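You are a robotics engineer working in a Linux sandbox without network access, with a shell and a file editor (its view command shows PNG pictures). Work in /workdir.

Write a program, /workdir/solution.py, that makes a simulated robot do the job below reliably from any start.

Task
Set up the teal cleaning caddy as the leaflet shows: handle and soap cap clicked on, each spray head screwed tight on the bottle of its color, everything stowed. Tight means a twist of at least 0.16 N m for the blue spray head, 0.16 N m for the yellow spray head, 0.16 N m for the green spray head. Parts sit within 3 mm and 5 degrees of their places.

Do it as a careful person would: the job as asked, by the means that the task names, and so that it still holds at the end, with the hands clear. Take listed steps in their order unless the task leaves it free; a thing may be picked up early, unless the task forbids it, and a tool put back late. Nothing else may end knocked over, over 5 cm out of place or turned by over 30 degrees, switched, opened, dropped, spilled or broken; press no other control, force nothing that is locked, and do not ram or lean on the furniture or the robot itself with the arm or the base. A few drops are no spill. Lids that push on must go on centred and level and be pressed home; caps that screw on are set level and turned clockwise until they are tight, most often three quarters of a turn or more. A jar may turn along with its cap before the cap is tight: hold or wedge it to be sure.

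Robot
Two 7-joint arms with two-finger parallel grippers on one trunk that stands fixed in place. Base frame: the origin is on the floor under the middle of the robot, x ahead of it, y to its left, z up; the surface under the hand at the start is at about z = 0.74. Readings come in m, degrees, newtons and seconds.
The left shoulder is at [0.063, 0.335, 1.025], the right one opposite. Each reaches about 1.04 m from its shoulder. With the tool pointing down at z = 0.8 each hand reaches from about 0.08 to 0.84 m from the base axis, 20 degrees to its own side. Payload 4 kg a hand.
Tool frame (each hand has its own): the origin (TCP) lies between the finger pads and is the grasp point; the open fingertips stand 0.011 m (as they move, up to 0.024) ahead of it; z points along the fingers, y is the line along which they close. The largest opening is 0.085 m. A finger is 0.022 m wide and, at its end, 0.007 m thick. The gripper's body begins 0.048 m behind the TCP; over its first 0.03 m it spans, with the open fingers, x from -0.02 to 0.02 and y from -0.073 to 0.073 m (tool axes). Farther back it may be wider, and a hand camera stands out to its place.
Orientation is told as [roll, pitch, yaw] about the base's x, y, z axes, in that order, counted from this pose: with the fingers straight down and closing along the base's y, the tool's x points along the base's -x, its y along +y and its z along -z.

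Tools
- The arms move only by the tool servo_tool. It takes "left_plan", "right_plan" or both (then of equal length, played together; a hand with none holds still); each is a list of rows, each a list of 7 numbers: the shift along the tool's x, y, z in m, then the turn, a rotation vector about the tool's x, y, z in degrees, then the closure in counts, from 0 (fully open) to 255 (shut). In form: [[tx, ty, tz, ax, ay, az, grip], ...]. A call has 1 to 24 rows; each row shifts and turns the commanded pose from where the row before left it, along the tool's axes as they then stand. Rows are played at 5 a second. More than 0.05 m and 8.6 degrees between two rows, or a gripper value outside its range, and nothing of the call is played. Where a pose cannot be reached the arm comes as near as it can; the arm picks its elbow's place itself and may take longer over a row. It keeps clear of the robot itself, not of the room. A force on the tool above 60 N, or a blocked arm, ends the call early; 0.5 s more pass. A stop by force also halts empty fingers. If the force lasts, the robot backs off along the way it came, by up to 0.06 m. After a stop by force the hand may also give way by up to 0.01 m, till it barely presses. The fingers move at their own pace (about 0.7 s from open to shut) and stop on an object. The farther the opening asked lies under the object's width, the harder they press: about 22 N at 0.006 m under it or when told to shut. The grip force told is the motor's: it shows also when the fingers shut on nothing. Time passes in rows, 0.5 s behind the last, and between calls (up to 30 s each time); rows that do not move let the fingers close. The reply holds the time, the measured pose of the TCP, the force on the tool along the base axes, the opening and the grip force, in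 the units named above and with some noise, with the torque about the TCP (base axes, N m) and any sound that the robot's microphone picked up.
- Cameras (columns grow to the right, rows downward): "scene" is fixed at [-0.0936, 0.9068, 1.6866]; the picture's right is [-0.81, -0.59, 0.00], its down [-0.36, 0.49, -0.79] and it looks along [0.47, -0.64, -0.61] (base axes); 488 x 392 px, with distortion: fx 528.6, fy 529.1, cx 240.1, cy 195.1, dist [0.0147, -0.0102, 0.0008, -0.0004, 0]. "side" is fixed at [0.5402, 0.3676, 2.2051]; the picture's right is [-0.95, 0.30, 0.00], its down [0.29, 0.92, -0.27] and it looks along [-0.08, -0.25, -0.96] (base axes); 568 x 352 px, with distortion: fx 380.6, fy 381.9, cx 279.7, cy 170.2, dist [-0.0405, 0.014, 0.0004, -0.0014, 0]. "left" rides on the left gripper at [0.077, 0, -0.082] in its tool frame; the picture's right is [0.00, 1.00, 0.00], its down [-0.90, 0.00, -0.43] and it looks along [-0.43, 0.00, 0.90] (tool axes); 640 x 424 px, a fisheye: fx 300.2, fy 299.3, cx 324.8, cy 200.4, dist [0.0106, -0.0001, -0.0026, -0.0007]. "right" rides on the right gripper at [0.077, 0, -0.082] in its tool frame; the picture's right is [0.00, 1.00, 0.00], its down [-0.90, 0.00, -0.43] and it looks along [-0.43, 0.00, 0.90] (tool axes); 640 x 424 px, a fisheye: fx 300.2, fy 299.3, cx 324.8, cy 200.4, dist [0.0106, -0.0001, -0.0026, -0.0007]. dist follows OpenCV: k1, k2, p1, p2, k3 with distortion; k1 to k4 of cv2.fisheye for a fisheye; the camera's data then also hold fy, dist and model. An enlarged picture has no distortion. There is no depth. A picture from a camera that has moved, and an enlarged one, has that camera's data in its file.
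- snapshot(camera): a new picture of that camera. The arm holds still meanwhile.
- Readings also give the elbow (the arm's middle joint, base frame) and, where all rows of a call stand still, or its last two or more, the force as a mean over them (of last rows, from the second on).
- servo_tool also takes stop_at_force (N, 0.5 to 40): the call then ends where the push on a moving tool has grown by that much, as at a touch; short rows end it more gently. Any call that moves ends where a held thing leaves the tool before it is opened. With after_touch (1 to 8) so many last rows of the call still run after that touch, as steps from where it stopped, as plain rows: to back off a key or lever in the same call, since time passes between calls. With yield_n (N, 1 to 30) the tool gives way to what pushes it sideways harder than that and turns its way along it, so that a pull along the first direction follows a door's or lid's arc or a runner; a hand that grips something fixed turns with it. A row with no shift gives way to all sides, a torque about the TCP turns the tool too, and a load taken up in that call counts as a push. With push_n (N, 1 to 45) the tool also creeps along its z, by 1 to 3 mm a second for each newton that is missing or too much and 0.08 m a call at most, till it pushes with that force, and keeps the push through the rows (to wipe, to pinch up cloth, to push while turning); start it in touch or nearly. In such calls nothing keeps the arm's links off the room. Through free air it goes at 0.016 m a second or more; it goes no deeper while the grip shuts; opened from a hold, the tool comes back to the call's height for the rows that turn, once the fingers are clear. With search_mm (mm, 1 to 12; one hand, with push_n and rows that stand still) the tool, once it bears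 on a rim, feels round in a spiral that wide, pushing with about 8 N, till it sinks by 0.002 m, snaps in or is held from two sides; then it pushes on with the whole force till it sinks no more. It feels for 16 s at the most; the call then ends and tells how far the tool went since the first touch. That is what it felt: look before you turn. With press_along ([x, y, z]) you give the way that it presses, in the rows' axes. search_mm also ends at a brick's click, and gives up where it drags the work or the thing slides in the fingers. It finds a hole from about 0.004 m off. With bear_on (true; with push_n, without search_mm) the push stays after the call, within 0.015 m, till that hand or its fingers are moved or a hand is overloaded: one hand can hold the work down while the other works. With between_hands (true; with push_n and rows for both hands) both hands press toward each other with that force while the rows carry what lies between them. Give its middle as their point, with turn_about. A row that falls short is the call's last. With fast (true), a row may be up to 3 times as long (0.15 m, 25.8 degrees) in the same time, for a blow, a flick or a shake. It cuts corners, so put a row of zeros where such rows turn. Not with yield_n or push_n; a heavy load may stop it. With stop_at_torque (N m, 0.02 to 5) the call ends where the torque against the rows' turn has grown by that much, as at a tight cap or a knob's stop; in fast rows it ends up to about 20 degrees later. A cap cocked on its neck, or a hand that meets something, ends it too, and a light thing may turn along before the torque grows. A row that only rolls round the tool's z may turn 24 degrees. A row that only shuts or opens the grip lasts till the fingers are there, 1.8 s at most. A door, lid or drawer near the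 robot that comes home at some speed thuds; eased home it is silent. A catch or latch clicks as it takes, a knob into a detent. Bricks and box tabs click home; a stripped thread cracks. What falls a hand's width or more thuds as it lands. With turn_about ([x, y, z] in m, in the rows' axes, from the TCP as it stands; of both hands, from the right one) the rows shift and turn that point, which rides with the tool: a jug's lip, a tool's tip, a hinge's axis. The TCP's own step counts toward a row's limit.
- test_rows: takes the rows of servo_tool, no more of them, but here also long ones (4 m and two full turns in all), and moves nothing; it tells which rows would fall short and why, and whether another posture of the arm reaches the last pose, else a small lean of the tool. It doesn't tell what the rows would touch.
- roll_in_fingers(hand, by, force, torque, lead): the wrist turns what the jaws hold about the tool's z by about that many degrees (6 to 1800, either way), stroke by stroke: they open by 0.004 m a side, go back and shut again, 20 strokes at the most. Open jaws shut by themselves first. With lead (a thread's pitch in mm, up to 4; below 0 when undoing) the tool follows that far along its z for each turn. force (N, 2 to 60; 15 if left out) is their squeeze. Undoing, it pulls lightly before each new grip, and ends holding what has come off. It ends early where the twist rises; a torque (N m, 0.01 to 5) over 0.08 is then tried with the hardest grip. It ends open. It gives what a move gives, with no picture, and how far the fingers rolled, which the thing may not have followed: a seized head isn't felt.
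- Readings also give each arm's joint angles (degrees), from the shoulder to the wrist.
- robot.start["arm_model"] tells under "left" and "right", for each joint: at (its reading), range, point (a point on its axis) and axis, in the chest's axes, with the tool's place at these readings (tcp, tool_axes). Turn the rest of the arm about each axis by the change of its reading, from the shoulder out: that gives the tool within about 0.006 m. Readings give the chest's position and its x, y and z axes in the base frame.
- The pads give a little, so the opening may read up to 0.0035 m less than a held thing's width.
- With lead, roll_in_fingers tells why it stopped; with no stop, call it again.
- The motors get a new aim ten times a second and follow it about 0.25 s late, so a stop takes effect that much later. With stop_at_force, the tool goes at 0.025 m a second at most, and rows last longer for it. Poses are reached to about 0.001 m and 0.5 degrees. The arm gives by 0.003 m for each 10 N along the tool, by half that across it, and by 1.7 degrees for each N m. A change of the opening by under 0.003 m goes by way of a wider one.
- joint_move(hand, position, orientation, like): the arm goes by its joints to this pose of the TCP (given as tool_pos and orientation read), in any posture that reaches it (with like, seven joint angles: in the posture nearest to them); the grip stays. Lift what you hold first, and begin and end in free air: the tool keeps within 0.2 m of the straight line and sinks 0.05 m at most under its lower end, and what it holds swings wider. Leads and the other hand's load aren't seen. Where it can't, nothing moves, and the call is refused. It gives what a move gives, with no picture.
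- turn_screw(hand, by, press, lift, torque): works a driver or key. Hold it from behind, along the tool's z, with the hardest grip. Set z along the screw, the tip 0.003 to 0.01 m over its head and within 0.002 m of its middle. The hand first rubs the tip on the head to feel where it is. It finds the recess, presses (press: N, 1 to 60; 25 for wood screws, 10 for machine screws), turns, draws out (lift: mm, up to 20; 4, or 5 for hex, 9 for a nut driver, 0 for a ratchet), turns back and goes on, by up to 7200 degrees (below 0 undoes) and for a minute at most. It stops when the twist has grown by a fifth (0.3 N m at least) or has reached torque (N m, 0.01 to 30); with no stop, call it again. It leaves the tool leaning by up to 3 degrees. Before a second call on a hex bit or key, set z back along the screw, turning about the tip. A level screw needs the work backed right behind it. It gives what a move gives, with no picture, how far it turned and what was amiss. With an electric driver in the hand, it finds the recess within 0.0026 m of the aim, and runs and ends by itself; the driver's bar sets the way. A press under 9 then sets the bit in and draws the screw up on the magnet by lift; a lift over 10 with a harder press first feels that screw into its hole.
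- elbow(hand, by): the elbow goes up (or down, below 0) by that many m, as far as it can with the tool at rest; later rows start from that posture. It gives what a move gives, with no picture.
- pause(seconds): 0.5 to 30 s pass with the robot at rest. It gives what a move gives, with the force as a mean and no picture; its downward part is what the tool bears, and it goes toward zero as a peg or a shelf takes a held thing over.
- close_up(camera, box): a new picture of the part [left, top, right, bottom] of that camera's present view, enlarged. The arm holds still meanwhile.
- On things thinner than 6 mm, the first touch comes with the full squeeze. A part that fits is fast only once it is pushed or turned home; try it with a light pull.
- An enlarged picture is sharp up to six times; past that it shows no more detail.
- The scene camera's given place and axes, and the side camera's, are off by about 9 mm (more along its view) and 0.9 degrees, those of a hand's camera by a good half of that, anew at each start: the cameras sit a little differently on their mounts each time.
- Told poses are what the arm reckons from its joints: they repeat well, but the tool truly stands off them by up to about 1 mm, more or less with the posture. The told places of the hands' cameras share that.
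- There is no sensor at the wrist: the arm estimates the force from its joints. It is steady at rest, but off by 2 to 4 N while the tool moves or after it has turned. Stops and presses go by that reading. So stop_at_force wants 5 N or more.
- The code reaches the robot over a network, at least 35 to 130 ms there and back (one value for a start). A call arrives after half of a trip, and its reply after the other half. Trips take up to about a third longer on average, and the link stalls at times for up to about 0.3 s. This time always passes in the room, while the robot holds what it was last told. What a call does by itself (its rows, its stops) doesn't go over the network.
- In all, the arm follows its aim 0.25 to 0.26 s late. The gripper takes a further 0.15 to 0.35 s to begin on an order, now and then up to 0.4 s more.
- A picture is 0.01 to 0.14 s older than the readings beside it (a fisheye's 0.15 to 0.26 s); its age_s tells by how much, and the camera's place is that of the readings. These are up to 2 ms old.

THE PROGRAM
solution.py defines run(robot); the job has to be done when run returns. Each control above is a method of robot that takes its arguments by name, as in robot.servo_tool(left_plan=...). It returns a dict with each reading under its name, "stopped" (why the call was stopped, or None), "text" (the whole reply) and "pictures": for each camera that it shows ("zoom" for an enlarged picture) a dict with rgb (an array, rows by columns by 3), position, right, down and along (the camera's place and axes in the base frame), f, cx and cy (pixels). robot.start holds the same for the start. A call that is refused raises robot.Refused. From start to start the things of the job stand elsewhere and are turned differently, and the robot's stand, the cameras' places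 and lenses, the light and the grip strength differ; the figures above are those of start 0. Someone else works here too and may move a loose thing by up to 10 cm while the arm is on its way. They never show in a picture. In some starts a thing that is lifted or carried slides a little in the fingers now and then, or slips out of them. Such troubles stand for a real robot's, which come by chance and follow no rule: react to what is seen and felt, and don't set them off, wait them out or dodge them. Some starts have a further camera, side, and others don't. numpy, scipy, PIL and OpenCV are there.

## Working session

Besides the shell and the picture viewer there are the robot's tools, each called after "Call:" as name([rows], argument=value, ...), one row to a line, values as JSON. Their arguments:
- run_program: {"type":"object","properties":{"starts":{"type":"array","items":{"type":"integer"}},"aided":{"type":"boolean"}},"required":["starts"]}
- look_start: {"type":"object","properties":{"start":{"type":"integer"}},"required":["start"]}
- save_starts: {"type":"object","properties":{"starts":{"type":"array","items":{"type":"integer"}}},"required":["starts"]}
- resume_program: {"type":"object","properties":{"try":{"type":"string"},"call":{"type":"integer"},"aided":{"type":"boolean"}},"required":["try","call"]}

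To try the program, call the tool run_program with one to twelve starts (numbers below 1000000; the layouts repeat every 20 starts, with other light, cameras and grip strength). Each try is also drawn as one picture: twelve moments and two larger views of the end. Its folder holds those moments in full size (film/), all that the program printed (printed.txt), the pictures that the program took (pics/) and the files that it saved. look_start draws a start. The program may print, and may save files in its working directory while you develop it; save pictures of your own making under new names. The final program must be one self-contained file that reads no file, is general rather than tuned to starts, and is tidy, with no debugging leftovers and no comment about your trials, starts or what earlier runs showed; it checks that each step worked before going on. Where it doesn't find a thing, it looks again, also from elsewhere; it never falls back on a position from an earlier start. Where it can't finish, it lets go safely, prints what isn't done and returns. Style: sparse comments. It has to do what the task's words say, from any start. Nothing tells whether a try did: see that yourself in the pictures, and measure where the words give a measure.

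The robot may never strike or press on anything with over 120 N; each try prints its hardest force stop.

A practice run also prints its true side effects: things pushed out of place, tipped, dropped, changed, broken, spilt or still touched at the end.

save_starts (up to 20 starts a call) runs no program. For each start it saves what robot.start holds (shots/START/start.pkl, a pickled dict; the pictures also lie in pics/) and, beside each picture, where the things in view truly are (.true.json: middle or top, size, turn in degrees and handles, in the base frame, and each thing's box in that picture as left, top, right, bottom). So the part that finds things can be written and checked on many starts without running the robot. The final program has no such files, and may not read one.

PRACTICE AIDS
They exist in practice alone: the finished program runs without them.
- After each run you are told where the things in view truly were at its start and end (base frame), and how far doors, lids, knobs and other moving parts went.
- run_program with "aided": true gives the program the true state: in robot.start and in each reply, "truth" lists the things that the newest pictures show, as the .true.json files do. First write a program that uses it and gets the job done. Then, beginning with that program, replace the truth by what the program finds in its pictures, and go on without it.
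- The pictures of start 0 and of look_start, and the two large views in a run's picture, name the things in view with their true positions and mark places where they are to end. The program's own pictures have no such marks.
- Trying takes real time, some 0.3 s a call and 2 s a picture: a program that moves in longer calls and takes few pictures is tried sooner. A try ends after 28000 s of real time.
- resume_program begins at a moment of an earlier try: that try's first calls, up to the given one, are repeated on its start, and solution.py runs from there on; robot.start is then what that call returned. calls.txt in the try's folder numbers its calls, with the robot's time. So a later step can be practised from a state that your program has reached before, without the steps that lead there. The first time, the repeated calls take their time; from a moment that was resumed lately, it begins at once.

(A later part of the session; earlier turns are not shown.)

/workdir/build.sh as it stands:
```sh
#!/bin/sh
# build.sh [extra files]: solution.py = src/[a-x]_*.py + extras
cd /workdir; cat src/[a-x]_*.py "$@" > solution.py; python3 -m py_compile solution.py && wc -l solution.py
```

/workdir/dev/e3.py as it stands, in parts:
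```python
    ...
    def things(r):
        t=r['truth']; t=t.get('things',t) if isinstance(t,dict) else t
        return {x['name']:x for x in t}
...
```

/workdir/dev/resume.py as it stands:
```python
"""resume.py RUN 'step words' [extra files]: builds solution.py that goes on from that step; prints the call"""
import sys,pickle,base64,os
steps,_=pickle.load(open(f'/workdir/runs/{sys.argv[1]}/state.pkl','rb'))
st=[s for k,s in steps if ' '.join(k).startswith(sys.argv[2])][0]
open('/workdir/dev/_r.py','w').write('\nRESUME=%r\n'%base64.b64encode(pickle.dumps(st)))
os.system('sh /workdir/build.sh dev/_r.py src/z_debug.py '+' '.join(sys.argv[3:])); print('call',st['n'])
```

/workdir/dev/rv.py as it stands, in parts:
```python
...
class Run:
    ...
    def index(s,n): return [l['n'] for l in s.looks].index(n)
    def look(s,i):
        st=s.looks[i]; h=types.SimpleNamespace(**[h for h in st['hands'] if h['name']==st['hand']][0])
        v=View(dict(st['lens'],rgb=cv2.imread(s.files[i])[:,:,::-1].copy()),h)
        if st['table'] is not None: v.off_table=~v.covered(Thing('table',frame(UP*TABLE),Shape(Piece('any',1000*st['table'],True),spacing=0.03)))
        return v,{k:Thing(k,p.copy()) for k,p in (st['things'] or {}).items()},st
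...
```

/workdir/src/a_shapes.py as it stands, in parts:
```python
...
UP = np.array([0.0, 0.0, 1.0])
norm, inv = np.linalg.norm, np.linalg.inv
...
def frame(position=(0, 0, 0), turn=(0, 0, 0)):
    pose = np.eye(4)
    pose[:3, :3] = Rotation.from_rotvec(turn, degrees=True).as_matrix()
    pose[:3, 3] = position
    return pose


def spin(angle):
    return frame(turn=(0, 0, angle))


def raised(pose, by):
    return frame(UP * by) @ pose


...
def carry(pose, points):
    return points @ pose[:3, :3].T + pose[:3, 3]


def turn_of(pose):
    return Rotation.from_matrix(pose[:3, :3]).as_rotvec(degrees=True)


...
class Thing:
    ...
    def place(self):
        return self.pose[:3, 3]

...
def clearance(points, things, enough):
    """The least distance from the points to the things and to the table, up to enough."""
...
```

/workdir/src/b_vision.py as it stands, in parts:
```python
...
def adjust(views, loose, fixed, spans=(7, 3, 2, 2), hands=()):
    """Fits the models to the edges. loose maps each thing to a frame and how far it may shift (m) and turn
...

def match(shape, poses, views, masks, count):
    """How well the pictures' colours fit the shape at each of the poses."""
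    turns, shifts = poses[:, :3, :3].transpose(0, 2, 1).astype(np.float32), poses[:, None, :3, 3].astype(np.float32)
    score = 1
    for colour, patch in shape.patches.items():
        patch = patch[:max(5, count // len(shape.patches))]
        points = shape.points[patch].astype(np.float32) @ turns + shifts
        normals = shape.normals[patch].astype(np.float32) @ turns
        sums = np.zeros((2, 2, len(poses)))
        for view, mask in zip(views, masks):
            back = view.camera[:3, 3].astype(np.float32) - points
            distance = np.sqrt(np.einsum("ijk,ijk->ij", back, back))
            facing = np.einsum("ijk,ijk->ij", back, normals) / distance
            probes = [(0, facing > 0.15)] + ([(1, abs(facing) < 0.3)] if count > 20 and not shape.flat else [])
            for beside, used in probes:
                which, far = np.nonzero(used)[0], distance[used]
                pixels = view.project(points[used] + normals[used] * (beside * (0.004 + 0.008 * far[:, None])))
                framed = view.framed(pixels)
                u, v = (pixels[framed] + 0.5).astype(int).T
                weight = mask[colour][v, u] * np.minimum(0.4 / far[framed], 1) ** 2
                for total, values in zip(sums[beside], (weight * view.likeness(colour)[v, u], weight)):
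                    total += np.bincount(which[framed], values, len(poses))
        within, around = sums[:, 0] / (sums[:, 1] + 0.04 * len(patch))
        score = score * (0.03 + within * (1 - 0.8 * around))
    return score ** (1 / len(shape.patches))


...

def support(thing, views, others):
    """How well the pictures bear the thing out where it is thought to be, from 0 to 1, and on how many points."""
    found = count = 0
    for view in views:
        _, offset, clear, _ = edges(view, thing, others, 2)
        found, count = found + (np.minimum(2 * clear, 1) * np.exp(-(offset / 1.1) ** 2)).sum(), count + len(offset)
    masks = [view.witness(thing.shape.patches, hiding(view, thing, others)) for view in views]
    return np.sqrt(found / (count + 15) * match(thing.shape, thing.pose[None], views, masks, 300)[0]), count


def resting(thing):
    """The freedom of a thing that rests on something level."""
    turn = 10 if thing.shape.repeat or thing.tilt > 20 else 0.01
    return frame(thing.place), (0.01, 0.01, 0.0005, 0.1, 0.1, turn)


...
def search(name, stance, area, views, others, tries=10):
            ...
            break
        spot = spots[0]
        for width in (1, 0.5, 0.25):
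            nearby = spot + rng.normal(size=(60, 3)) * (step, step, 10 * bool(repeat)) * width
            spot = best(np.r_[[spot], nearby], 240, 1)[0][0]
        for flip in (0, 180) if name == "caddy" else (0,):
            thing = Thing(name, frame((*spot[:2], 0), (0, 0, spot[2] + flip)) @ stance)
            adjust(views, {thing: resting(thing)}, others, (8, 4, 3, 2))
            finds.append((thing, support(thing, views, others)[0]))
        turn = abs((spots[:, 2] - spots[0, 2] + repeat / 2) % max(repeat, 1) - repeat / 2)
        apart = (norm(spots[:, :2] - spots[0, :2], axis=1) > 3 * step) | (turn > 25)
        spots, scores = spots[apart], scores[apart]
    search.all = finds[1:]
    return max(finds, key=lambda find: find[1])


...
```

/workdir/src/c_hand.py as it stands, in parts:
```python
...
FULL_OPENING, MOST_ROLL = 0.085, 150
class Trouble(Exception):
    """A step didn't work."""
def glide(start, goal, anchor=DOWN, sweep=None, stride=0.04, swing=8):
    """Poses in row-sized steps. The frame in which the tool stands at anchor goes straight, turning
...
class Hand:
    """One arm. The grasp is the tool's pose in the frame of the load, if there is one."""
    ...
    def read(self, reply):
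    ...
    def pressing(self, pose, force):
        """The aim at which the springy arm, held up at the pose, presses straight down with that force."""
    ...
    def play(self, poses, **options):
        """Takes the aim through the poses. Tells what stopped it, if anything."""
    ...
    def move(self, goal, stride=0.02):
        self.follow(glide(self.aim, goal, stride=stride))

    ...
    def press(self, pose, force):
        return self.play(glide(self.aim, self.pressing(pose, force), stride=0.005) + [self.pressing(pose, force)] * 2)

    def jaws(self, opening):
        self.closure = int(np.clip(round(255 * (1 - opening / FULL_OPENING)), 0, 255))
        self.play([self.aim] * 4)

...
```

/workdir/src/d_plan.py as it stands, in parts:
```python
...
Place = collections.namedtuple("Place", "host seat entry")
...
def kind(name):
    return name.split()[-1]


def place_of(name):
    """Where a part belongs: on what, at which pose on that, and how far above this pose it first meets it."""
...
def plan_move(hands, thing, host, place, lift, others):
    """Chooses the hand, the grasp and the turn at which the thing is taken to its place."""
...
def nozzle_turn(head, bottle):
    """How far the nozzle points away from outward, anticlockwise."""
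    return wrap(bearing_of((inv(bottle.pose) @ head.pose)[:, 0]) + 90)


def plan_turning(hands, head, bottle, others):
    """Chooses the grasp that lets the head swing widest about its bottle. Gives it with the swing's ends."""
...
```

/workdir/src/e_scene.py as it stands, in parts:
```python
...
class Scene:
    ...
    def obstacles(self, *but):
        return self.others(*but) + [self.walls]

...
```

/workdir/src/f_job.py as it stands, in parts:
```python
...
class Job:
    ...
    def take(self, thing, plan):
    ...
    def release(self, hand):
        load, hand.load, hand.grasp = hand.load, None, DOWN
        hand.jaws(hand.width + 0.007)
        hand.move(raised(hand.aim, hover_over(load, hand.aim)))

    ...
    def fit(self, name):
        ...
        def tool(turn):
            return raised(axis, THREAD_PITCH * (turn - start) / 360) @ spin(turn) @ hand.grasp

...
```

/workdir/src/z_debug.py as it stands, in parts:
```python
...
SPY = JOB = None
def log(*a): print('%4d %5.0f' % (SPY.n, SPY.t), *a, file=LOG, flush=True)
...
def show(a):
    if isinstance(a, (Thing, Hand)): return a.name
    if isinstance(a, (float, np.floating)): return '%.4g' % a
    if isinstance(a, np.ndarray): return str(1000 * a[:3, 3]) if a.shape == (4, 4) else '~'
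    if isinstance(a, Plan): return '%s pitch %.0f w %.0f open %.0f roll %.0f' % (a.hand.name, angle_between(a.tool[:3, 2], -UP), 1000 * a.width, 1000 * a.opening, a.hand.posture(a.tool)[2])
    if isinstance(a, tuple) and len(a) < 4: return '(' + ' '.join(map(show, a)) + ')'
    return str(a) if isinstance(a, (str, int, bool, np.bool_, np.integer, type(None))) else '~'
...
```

```bash
cd /workdir
cat > dev/x1.py <<'E'
def rd(hand,tag):
    r=SPY.last; n=hand.name
    log(tag,'z %.1f'%(1000*hand.pose[2,3]),'xy',1000*hand.pose[:2,3],'twistlag %.2f'%turn_of(inv(hand.aim)@hand.pose)[2],'Tz %.3f'%r[n+'_ft_torque'][2],'F',np.array(r[n+'_contact_force']),'g',r[n+'_grasp_force'])
def exp(self):
    self.fit('blue head'); scene=self.scene
    head,bottle=scene.things['blue head'],scene.things['blue bottle']
    _,(plan,(low,high))=plan_turning(self.hands[1:],head,bottle,scene.obstacles(head))
    self.take(head,plan); hand=plan.hand
    well=scene.things['caddy'].pose@place_of(bottle.name).seat@spin(-90)
    level=lambda p: raised(p,head.place[2]-p[2,3])
    def go(axis,end,force=0,step=8):
        start=nozzle_turn(head,bottle); T=np.linspace(start,end,int(abs(end-start)/step)+2)
        return hand.play([hand.pressing(axis@spin(t)@hand.grasp,force) for t in [*T,end]])
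    axis=level(bottle.pose@spin(-90)); go(axis,high); rd(hand,'start')
    for k,force in enumerate((12,12,34,34,26,42)):
        hand.press(axis@spin(high)@hand.grasp,force); rd(hand,'pressed %d'%force)
        for end in np.linspace(high,low,6 if k<4 else 12)[1:6 if k<4 else 4]:
            go(axis,end,force); rd(hand,'  at %.0f'%end)
        axis=level(well); up=raised(axis,.004); now=nozzle_turn(head,bottle)
        hand.play(glide(hand.aim,up@spin(now)@hand.grasp,stride=.007)); go(up,high); rd(hand,'back')
        if k>2: go(up,high-20); rd(hand,'free cw'); go(up,high)
    go(up,0); hand.play(glide(hand.aim,raised(hand.aim,-.004),stride=.002)); self.release(hand)
    j=Hand.jaws.__closure__[[type(c.cell_contents).__name__ for c in Hand.jaws.__closure__].index('function') if 0 else 0]
    old=Hand.jaws
    for name in ('dryer box','eraser','soap','bag roll','brush','soap cap'):
        t=scene.things[name]; pl=place_of(name); _,plan=plan_move(self.hands,t,scene.things['caddy'],Place('caddy',frame((0,0,.2)),0.0),.02,scene.obstacles(t))
        def stair(h,o):
            if o: return old(h,o)
            out=[]; h.sounds=''
            for under in (1,2,3,4,6,8,12,85) if name in('dryer box','eraser') else (3,6,85):
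                h.closure=int(min(255,round(255*(1-(plan.width-under/1000)/FULL_OPENING)))); h.play([h.aim]*4)
                out.append('%d:%.0fN/%.1f%s'%(under,SPY.last[h.name+'_grasp_force'],1000*h.width,h.sounds))
                h.closure=int(255*(1-(plan.width+.008)/FULL_OPENING)); h.play([h.aim]*2)
                if h.sounds: break
            log('STAIR',name,'%.1f'%(plan.width*1000),*out); h.move(raised(h.aim,.06)); raise Trouble('x')
        Hand.jaws=stair
        try: self.take(t,plan)
        except Trouble: pass
        Hand.jaws=old
Job.run=exp
E
sed -i '/__closure__/d' dev/x1.py; python3 dev/resume.py 020_start2 'fit blue head' dev/x1.py
```

```text
1512 solution.py
call 123
```

Call:
resume_program(try="020_start2", call=123, aided=true)

```text
start 2: the program ran to its end; ended at 627 s after 216 calls; force stops 0; side effects: kit sheets broken; picture: runs/023_start2/film.png
truly, at the start (base frame, m): cleaning caddy middle [0.511, -0.035, 0.77], turned -90.0 degrees; blue spray bottle middle [0.33, 0.271, 0.808], turned 7.0 degrees; yellow spray bottle middle [0.767, 0.262, 0.808], turned 96.0 degrees; green spray bottle middle [0.464, 0.182, 0.808], turned -6.0 degrees; dryer sheet box middle [0.552, -0.235, 0.79], turned -82.0 degrees; eraser pad middle [0.389, -0.074, 0.787], turned -171.0 degrees; soap bottle middle [0.352, 0.077, 0.791], turned -145.0 degrees; trash bag roll middle [0.648, -0.482, 0.787], turned -64.0 degrees; scrub brush middle [0.642, -0.159, 0.789], turned 141.0 degrees; caddy handle middle [0.648, -0.384, 0.826], turned 18.0 degrees; blue spray head middle [0.415, 0.299, 0.84], turned -90.0 degrees; yellow spray head middle [0.5, 0.299, 0.84], turned -90.0 degrees; green spray head middle [0.585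, 0.3, 0.84], turned -90.0 degrees; soap cap middle [0.347, -0.164, 0.75], turned 115.0 degrees; drying stand middle [0.5, 0.286, 0.8], turned -90.0 degrees
truly, at the end (base frame, m): cleaning caddy middle [0.511, -0.035, 0.77], turned -90.0 degrees; blue spray bottle middle [0.56, 0.048, 0.812], turned -93.0 degrees; yellow spray bottle middle [0.558, -0.035, 0.812], turned 96.0 degrees; green spray bottle middle [0.558, -0.117, 0.812], turned -36.0 degrees; dryer sheet box middle [0.552, -0.235, 0.79], turned -82.0 degrees; eraser pad middle [0.389, -0.074, 0.787], turned -171.0 degrees; soap bottle middle [0.352, 0.076, 0.791], turned -145.0 degrees; trash bag roll middle [0.648, -0.482, 0.787], turned -64.0 degrees; scrub brush middle [0.642, -0.159, 0.789], turned 141.0 degrees; caddy handle middle [0.511, -0.035, 0.825], turned 90.0 degrees; blue spray head middle [0.573, 0.048, 0.845], turned -179.0 degrees; yellow spray head middle [0.5, 0.299, 0.84], turned -90.0 degrees; green spray head middle [0.585, 0.3, 0.84], turned -90.0 degrees; soap cap middle [0.347, -0.164, 0.75], turned 115.0 degrees; slotted holder middle [0.647, -0.383, 0.758], turned -72.0 degrees; leaflet middle [0.785, -0.035, 0.873], turned -90.0 degrees
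```

```bash
cd /workdir; d=$(ls -d runs/* | tail -1); echo $d; grep -e ' z ' -e STAIR -e CRASH -A0 $d/log.txt | grep -v '^--' | cut -c11-150; grep -A12 CRASH $d/log.txt
```

```text
runs/023_start2
 start z 923.6 xy [557.1  47.8] twistlag -0.19 Tz 0.000 F [-0.9 -0.2  1.3] g 40.6
 pressed 12 z 923.4 xy [556.9  47.9] twistlag -0.09 Tz 0.080 F [-0.8 -0.3  8.4] g 40.5
   at 66 z 923.0 xy [556.9  47.7] twistlag -0.09 Tz 0.180 F [-1.  -0.3  8.1] g 40.8
   at 22 z 922.8 xy [558.   46.8] twistlag -0.09 Tz 0.120 F [-0.7  2.2  7.6] g 41.0
   at -22 z 922.7 xy [558.6  46.4] twistlag -0.09 Tz 0.150 F [0.7 0.1 5.7] g 40.7
   at -66 z 922.5 xy [557.3  45.5] twistlag -0.29 Tz 0.070 F [0.2 0.4 5. ] g 40.8
   at -110 z 922.1 xy [557.   45.2] twistlag -0.19 Tz 0.070 F [-1.3  1.7  5.6] g 40.7
 back z 926.2 xy [557.9  47.5] twistlag 0.01 Tz 0.030 F [-0.6  0.1  0. ] g 40.6
 pressed 12 z 921.8 xy [557.9  47.9] twistlag 0.01 Tz 0.090 F [-1.8  0.6  7.2] g 41.1
   at 66 z 921.4 xy [558.   47.8] twistlag -0.09 Tz 0.120 F [-1.1 -0.1  7.8] g 41.1
   at 22 z 921.0 xy [558.2  47.5] twistlag -0.09 Tz 0.170 F [-1.   0.7  6.5] g 40.4
   at -22 z 920.7 xy [558.7  47.1] twistlag -0.09 Tz 0.160 F [-0.9  0.7  6.5] g 41.0
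   at -66 z 920.5 xy [558.4  46. ] twistlag -0.39 Tz 0.160 F [-0.2 -0.4  5.8] g 41.2
   at -110 z 920.3 xy [557.6  45.6] twistlag 0.01 Tz 0.090 F [ 0.2 -1.   5.3] g 40.3
 back z 925.0 xy [558.3  47.3] twistlag -0.09 Tz 0.000 F [-0.3  0.9  0.6] g 40.7
 pressed 34 z 920.0 xy [557.2  48. ] twistlag 0.01 Tz 0.020 F [-2.   0.4 22.7] g 40.8
   at 66 z 919.6 xy [557.7  47.9] twistlag -0.39 Tz 0.290 F [-1.3  0.5 21.4] g 40.9
   at 22 z 919.4 xy [557.9  48.4] twistlag -0.49 Tz 0.220 F [-1.3  0.4 22.9] g 40.7
   at -22 z 918.9 xy [558.2  47.5] twistlag -0.49 Tz 0.090 F [-0.9  1.1 20.2] g 41.0
   at -66 z 918.5 xy [558.   47.6] twistlag -0.59 Tz 0.110 F [-0.7  0.5 21.4] g 41.1
   at -110 z 918.2 xy [557.8  47. ] twistlag -0.39 Tz 0.020 F [-0.1  0.4 19.6] g 40.7
 back z 923.0 xy [558.   47.7] twistlag -0.39 Tz 0.090 F [-1.3 -1.1 -0.3] g 40.6
 pressed 34 z 918.3 xy [558.   47.8] twistlag -0.39 Tz 0.080 F [-1.5 -0.8 21.8] g 40.7
   at 66 z 917.7 xy [558.6  47.6] twistlag -0.69 Tz 0.220 F [-1.8 -0.9 21.6] g 41.0
   at 22 z 917.4 xy [558.9  47.8] twistlag -0.49 Tz 0.320 F [-1.5 -1.4 21.4] g 40.9
   at -22 z 917.3 xy [559.1  47.2] twistlag -0.69 Tz 0.210 F [-1.3  0.1 21.5] g 40.8
   at -66 z 917.5 xy [559.   46.2] twistlag -0.49 Tz 0.260 F [ 1.1  0.6 22.4] g 40.7
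   at -110 z 917.5 xy [558.5  45.9] twistlag -0.69 Tz 0.050 F [-0.1 -0.4 24.1] g 40.6
 back z 921.4 xy [558.7  47.6] twistlag -0.29 Tz 0.010 F [0.  0.2 0.2] g 40.4
 free cw z 921.9 xy [558.9  47.9] twistlag -0.49 Tz 0.040 F [0.  1.  0.8] g 41.2
 pressed 26 z 917.6 xy [558.1  47.4] twistlag -0.29 Tz 0.040 F [-1.7  1.5 16.8] g 40.9
   at 90 z 917.4 xy [558.8  47.7] twistlag -0.59 Tz 0.170 F [-1.4  1.5 17.3] g 41.2
   at 70 z 917.4 xy [559.1  47.7] twistlag -0.59 Tz 0.190 F [-0.8 -0.8 16.2] g 40.6
   at 50 z 917.4 xy [559.1  47.5] twistlag -0.69 Tz 0.220 F [-1.1 -0.6 16.3] g 40.4
 back z 922.0 xy [558.   47.6] twistlag -0.49 Tz 0.130 F [-0.9  1.4  0.7] g 40.4
 free cw z 921.8 xy [558.4  47.8] twistlag -0.69 Tz 0.120 F [ 0.7 -0.3 -0.8] g 41.0
 pressed 42 z 917.3 xy [558.8  47.6] twistlag -0.39 Tz 0.050 F [-2.  -0.6 29.9] g 41.6
   at 90 z 917.5 xy [559.   48.3] twistlag -0.39 Tz 0.150 F [-1.4 -0.3 27. ] g 40.5
   at 70 z 917.5 xy [559.5  48.3] twistlag -0.69 Tz 0.150 F [-0.9  1.  26.7] g 41.3
   at 50 z 917.4 xy [559.2  48.2] twistlag -0.79 Tz 0.320 F [-1.4 -0.3 27.9] g 40.6
 back z 921.9 xy [558.5  47.6] twistlag -0.69 Tz 0.040 F [ 0.3  1.  -0.2] g 41.2
 free cw z 921.9 xy [558.7  47.8] twistlag -0.69 Tz 0.110 F [ 0.5  1.6 -0.9] g 41.1
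 STAIR dryer box 30.0 1:1N/29.9 2:6N/29.6 3:11N/29.6 4:15N/29.6 6:22N/28.9 8:23N/27.3 12:35N/25.5crack
 STAIR eraser 24.0 1:2N/23.9 2:6N/23.9 3:15N/23.9 4:19N/23.9 6:32N/23.9 8:40N/23.9 12:41N/23.9 85:41N/23.9
 STAIR soap 36.6 3:7N/35.6 6:23N/35.6 85:40N/35.6
 STAIR bag roll 33.6 3:11N/33.5 6:28N/33.5 85:41N/33.5
 STAIR brush 34.4 3:7N/33.5 6:24N/33.5 85:41N/33.5
 STAIR soap cap 26.0 3:11N/26.0 6:31N/26.0 85:41N/26.0
```

```bash
cd /workdir
for r in 012_start2 013_start2; do echo == $r; cut -c1-200 runs/$r/printed.txt | head -40; done; grep -n "def run" -A45 runs/013_start2/solution.py | cut -c1-220
```

```text
== 012_start2
up l [0.563, 0.0444, 0.9399] [-0.2, 0.2, 21.0] F [-0.82, -0.01, -0.67] T [-0.09, -0.2, -0.05] w 0.0195 40.3 q7 104.8 {}
    blue spray head ([0.55, 0.04, 0.87], 21.0, 0, [0.789, 0.951], {})
    blue spray bottle ([0.562, 0.045, 0.836], -99.0, 0, [0.768, 0.905], {})
    caddy handle ([0.514, -0.036, 0.824], 89.0, 1, [0.744, 0.905], {})
    caddy handle ([0.514, -0.036, 0.824], 89.0, 1, [0.744, 0.905], {})
    cleaning caddy ([0.515, -0.036, 0.77], -91.0, 0, [0.74, 0.8], {})
grip r [0.5144, -0.0369, 0.9128] [-0.3, -0.1, -90.9] F [1.65, -1.32, 1.15] T [0.05, 0.12, 0.07] w 0.014 41.2 q7 55.4 {'heard': 'snap'}
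up r [0.5141, -0.0367, 0.9158] [-0.2, -0.2, -90.9] F [0.49, -0.93, -4.07] T [-0.04, 0.07, -0.13] w 0.014 41.2 q7 55.3 {}
    caddy handle ([0.515, -0.036, 0.828], 89.0, 0, [0.747, 0.909], {})
    cleaning caddy ([0.515, -0.036, 0.773], -91.0, 0, [0.743, 0.804], {})
up r [0.5141, -0.0363, 0.9222] [-0.2, -0.2, -90.9] F [0.67, -1.15, -4.17] T [0.15, 0.24, -0.18] w 0.014 40.8 q7 55.2 {}
    caddy handle ([0.515, -0.036, 0.834], 89.0, 0, [0.754, 0.915], {})
    cleaning caddy ([0.515, -0.036, 0.78], -91.0, 0, [0.749, 0.81], {})
up r [0.5144, -0.0368, 0.9272] [-0.2, -0.2, -90.9] F [0.93, -1.33, -3.6] T [0.11, 0.12, -0.03] w 0.014 40.8 q7 55.2 {}
    caddy handle ([0.514, -0.036, 0.839], 89.0, 0, [0.759, 0.92], {})
    cleaning caddy ([0.514, -0.036, 0.785], -91.0, 0, [0.754, 0.815], {})
== 013_start2
up l [0.5632, 0.044, 0.9465] [-0.2, -0.1, -27.3] F [0.23, 2.63, -0.26] T [-0.29, 0.39, 0.06] w 0.0403 0.0 q7 149.8 {}
air 0.05 l [0.5643, 0.0429, 0.9655] [0.1, 0.0, 132.9] F [-1.9, 0.2, 0.1] T [-0.23, -0.19, -0.06] w 0.0403 0.0 q7 5.2 {}
air 0.10 l [0.564, 0.0434, 0.9653] [0.0, 0.0, 112.9] F [1.2, -0.6, -1.5] T [0.19, 0.17, 0.07] w 0.0403 0.1 q7 22.6 {}
air 0.15 l [0.5645, 0.0431, 0.9654] [-0.1, 0.1, 93.0] F [1.0, 0.5, 0.6] T [0.1, 0.12, -0.07] w 0.0403 0.1 q7 40.8 {}
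regrip l [0.5637, 0.0425, 0.9147] [0.1, -0.2, 153.5] F [-0.58, 0.19, 0.96] T [0.12, -0.19, 0.0] w 0.0195 40.9 q7 -15.1 {}
    head -26.0 0 0.926 bottle -147.0 0 rel 121.0 caddy [0.515, -0.036] -91.0
push l [0.5644, 0.0427, 0.914] [0.1, -0.1, 153.6] F [-2.53, 1.99, 17.2] T [0.08, 0.25, 0.04] w 0.0195 41.1 q7 -15.0 {}
turn 20 0.10 l [0.5644, 0.0428, 0.9144] [0.1, -0.2, 153.1] F [0.7, 0.6, 0.9] T [0.11, 0.06, 0.03] w 0.0195 40.8 q7 -14.6 {'stopped': 'stopped in row 2 (left hand): the torque grew by the amount asked;
turn 20 0.16 l [0.5652, 0.0428, 0.9142] [-0.2, -0.4, 141.1] F [-2.0, 3.7, 20.0] T [0.25, 0.33, 0.07] w 0.0195 41.4 q7 -3.9 {}
    head -39.0 1 0.926 bottle -159.0 1 rel 120.0 caddy [0.515, -0.036] -91.0
push l [0.566, 0.0423, 0.9138] [-0.2, 0.2, 141.0] F [-5.57, 4.47, 30.25] T [0.37, 0.22, 0.0] w 0.0195 40.9 q7 -3.9 {}
turn 32 0.10 l [0.5668, 0.0424, 0.9144] [-0.3, -0.1, 140.1] F [-1.6, 1.5, 3.7] T [0.08, -0.01, -0.03] w 0.0195 40.7 q7 -3.0 {'stopped': 'stopped in row 2 (left hand): the torque grew by the amount ask
turn 32 0.16 l [0.567, 0.042, 0.9144] [-0.4, -0.1, 136.9] F [-0.6, 0.0, 3.8] T [0.07, 0.08, -0.12] w 0.0195 40.9 q7 -0.1 {'stopped': 'stopped in row 4 (left hand): the torque grew by the amount asked;
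turn 32 0.24 l [0.5667, 0.042, 0.9144] [-0.4, -0.2, 133.4] F [-0.2, 1.7, 0.0] T [0.03, 0.07, -0.01] w 0.0195 40.5 q7 3.2 {'stopped': 'stopped in row 4 (left hand): the torque grew by the amount asked;
turn 32 0.35 l [0.5671, 0.0414, 0.914] [-0.6, -0.2, 122.0] F [-7.7, 6.2, 32.9] T [0.13, 0.46, 0.2] w 0.0195 41.2 q7 13.2 {}
    head -58.0 2 0.928 bottle -171.0 2 rel 113.0 caddy [0.516, -0.037] -91.0
push l [0.5689, 0.0393, 0.9136] [-0.7, 0.7, 121.7] F [-9.43, 4.28, 42.03] T [0.05, 0.24, 0.17] w 0.0195 40.4 q7 13.5 {}
turn 44 0.10 l [0.5696, 0.0399, 0.9143] [-0.4, 0.5, 121.1] F [-1.2, 1.4, 4.2] T [0.04, 0.18, 0.01] w 0.0195 40.9 q7 14.4 {'stopped': 'stopped in row 2 (left hand): the torque grew by the amount asked;
turn 44 0.16 l [0.5694, 0.0397, 0.9144] [-0.4, 0.3, 117.9] F [-1.2, 1.6, 3.3] T [0.0, -0.06, -0.04] w 0.0195 40.8 q7 17.3 {'stopped': 'stopped in row 3 (left hand): the torque grew by the amount asked
turn 44 0.24 l [0.5708, 0.0392, 0.9143] [-0.6, 0.2, 112.6] F [-0.7, 0.5, 2.8] T [0.18, 0.09, 0.11] w 0.0195 41.1 q7 22.1 {'stopped': 'stopped in row 5 (left hand): the torque grew by the amount asked;
turn 44 0.35 l [0.5727, 0.0366, 0.9136] [-1.0, 0.6, 101.5] F [-9.9, 6.4, 45.0] T [0.04, 0.43, 0.26] w 0.02 40.8 q7 32.1 {}
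    head -78.0 3 0.929 bottle 174.0 3 rel 108.0 caddy [0.52, -0.038] -92.0
81:def run(robot):
82-    L,Rr=Hand(robot,'left'),Hand(robot,'right')
83-    h=L; n='blue'
84-    h.rows([[0,0,0,0,0,6,255]]*8,push_n=20)
85-    p=h.p.copy(); y=split(h.R)[1]
86-    h.jaw(0.04); h.rows([[0,0,-0.045,0,0,0,h.grip]]+[[0]*6+[h.grip]]*3); h.show('up')
87-    h.go(p+[0,0,0.05],mk(y),dyaw=0); h.go(p+[0,0,0.05],mk(y+180),dyaw=180)
88-    for t in (0.05,0.1,0.15):
89-        h.rows([[0,0,0,0,0,2,h.grip]]*10,stop_at_torque=t); h.show('air %.2f'%t)
90-    h.go(p+[0,0,0.05],mk(y+180)); h.go(p,mk(y+180)); h.jaw(0); h.show('regrip')
91-    rel(robot,n)
92-    for f in (20,32,44):
93-        h.rows([[0]*6+[255]]*8,push_n=f); h.show('push')
94-        for t in (0.1,0.16,0.24,0.35):
95-            h.rows([[0,0,0,0,0,2,255]]*6,push_n=f,stop_at_torque=t); h.show('turn %d %.2f'%(f,t))
96-            if not h.r['stopped']: break
97-        rel(robot,n)
```

```bash
cd /workdir && python3 - <<'E'
s=open('src/b_vision.py').read()
s=s.replace('''def match(shape, poses, views, masks, count):
    """How well the pictures' colours fit the shape at each of the poses."""
    turns, shifts = poses[:, :3, :3].transpose(0, 2, 1).astype(np.float32), poses[:, None, :3, 3].astype(np.float32)
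    score = 1
''','''def match(shape, poses, views, masks, count, lenient=False):
    """How well the pictures' colours fit the shape at each of the poses; if lenient, only those that show."""
    turns, shifts = poses[:, :3, :3].transpose(0, 2, 1).astype(np.float32), poses[:, None, :3, 3].astype(np.float32)
    scores, shares = [], []
''')
s=s.replace('''                weight = mask[colour][v, u] * np.minimum(0.4 / far[framed], 1) ** 2
''','''                weight = mask[colour][v, u] * np.minimum(0.4 / far[framed], 1) ** 2
                if lenient and not beside:
                    weight *= np.minimum(2 * facing[used][framed], 1) ** 3
''')
s=s.replace('''        within, around = sums[:, 0] / (sums[:, 1] + 0.04 * len(patch))
        score = score * (0.03 + within * (1 - 0.8 * around))
    return score ** (1 / len(shape.patches))
''','''        within, around = sums[:, 0] / (sums[:, 1] + (0.004 if lenient else 0.04) * len(patch))
        scores.append(0.03 + within * (1 - 0.8 * around))
        shares.append(sums[0, 1] / len(patch) * len(shape.patches[colour]) ** 0.5 + 1e-6 if lenient else 1)
    return np.exp(np.average(np.log(scores), 0, shares))
''')
s=s.replace('''def support(thing, views, others):''','''def support(thing, views, others, lenient=True):''')
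s=s.replace('''    return np.sqrt(found / (count + 15) * match(thing.shape, thing.pose[None], views, masks, 300)[0]), count''','''    colours = match(thing.shape, thing.pose[None], views, masks, 300, lenient)[0]
    support.parts = found / (count + 15), colours
    return np.sqrt(found / (count + 15) * colours), count''')
s=s.replace("finds.append((thing, support(thing, views, others)[0]))","finds.append((thing, support(thing, views, others, False)[0]))")
open('src/b_vision.py','w').write(s)
E
cd dev && cat > q2.py <<'E'
from rv import *
rng=np.random.default_rng(0); res={}
for name in sys.argv[2:]:
    R=Run(name)
    for i in range(0,len(R.looks),int(sys.argv[1])):
        if not R.looks[i]['things']: continue
        v,T,st=R.look(i); held=[h['load'] for h in st['hands']]
        for n,t in T.items():
            if n in('stand','holder','leaflet') or n in held or norm((t.middle-v.tool[:3,3])[:2])>0.2: continue
            O=[x for x in T.values() if x is not t]
            for neg in (0,1):
                tw=Thing(n,t.pose)
                if neg:
                    if n in st['seats']: continue
                    d=rng.uniform(.025,.1)*spin(rng.uniform(0,360))[:3,0]; tw.pose=frame(d)@t.pose
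                    if n!='caddy' and 'head' not in n and n!='handle' and clearance(carry(tw.pose,tw.shape.points[:80])+UP*.002,O,.002)<.001: continue
                adjust([v],{tw:resting(tw)},O); s,c=support(tw,[v],O)
                if neg and norm(tw.place-t.place)<.004: continue
                if c>=40: res.setdefault((kind(n),neg),[]).append((s,c,st['n'],name[:3],*support.parts))
for k in sorted(res):
    r=sorted(res[k],reverse=bool(k[1])); print(k,len(r),'med %.2f'%np.median([x[0] for x in r]),' '.join('%.2f(%d @%d/%s e%.2f c%.2f)'%x for x in r[:3]))
E
export OMP_NUM_THREADS=1 OPENBLAS_NUM_THREADS=1; time python3 q2.py 2 020_start2 022_start2 023_start2
```

```text
('bottle', 0) 40 med 0.51 0.33(79 @300/022 e0.50 c0.22) 0.33(86 @328/022 e0.44 c0.25) 0.33(59 @155/022 e0.53 c0.21)
('bottle', 1) 2 med 0.07 0.10(271 @48/020 e0.06 c0.18) 0.04(226 @73/020 e0.02 c0.07)
('box', 0) 10 med 0.64 0.55(78 @310/023 e0.54 c0.57) 0.62(114 @300/022 e0.63 c0.60) 0.63(117 @114/020 e0.68 c0.59)
('box', 1) 7 med 0.15 0.28(111 @328/022 e0.15 c0.54) 0.24(118 @17/020 e0.14 c0.40) 0.21(75 @310/023 e0.21 c0.21)
('brush', 0) 4 med 0.64 0.52(62 @310/023 e0.56 c0.48) 0.61(43 @335/022 e0.49 c0.76) 0.67(65 @226/023 e0.65 c0.69)
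('brush', 1) 1 med 0.03 0.03(59 @240/022 e0.02 c0.04)
('caddy', 0) 17 med 0.64 0.51(118 @197/022 e0.71 c0.36) 0.52(111 @328/022 e0.67 c0.40) 0.56(145 @145/023 e0.77 c0.41)
('caddy', 1) 16 med 0.17 0.30(109 @144/022 e0.18 c0.49) 0.26(267 @158/023 e0.13 c0.52) 0.26(201 @227/022 e0.32 c0.21)
('cap', 0) 1 med 0.64 0.64(74 @326/023 e0.60 c0.68)
('eraser', 0) 5 med 0.36 0.27(80 @240/022 e0.65 c0.11) 0.33(65 @227/022 e0.64 c0.18) 0.36(56 @215/022 e0.51 c0.25)
('eraser', 1) 5 med 0.17 0.27(62 @328/022 e0.22 c0.34) 0.19(85 @240/022 e0.12 c0.32) 0.17(87 @227/022 e0.11 c0.28)
('handle', 0) 7 med 0.73 0.14(59 @197/022 e0.70 c0.03) 0.65(77 @310/023 e0.62 c0.68) 0.72(59 @64/020 e0.70 c0.74)
('handle', 1) 1 med 0.03 0.03(248 @17/020 e0.03 c0.03)
('head', 0) 39 med 0.64 0.31(41 @107/020 e0.19 c0.49) 0.36(151 @107/020 e0.62 c0.20) 0.37(154 @100/020 e0.57 c0.24)
('head', 1) 21 med 0.05 0.18(159 @127/022 e0.14 c0.23) 0.14(101 @209/022 e0.09 c0.21) 0.11(130 @134/022 e0.06 c0.22)
('roll', 0) 3 med 0.59 0.54(117 @24/020 e0.61 c0.48) 0.59(163 @295/023 e0.64 c0.54) 0.60(113 @17/020 e0.64 c0.56)
('roll', 1) 3 med 0.03 0.07(156 @295/023 e0.02 c0.19) 0.03(115 @24/020 e0.02 c0.05) 0.03(111 @17/020 e0.01 c0.06)
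('soap', 0) 7 med 0.76 0.71(162 @276/023 e0.61 c0.82) 0.75(67 @36/020 e0.67 c0.85) 0.76(115 @100/020 e0.71 c0.82)
('soap', 1) 4 med 0.03 0.25(100 @100/020 e0.13 c0.49) 0.03(155 @55/020 e0.02 c0.05) 0.02(149 @276/023 e0.02 c0.03)
real	0m20.629s
user	0m20.260s
sys	0m0.219s
```

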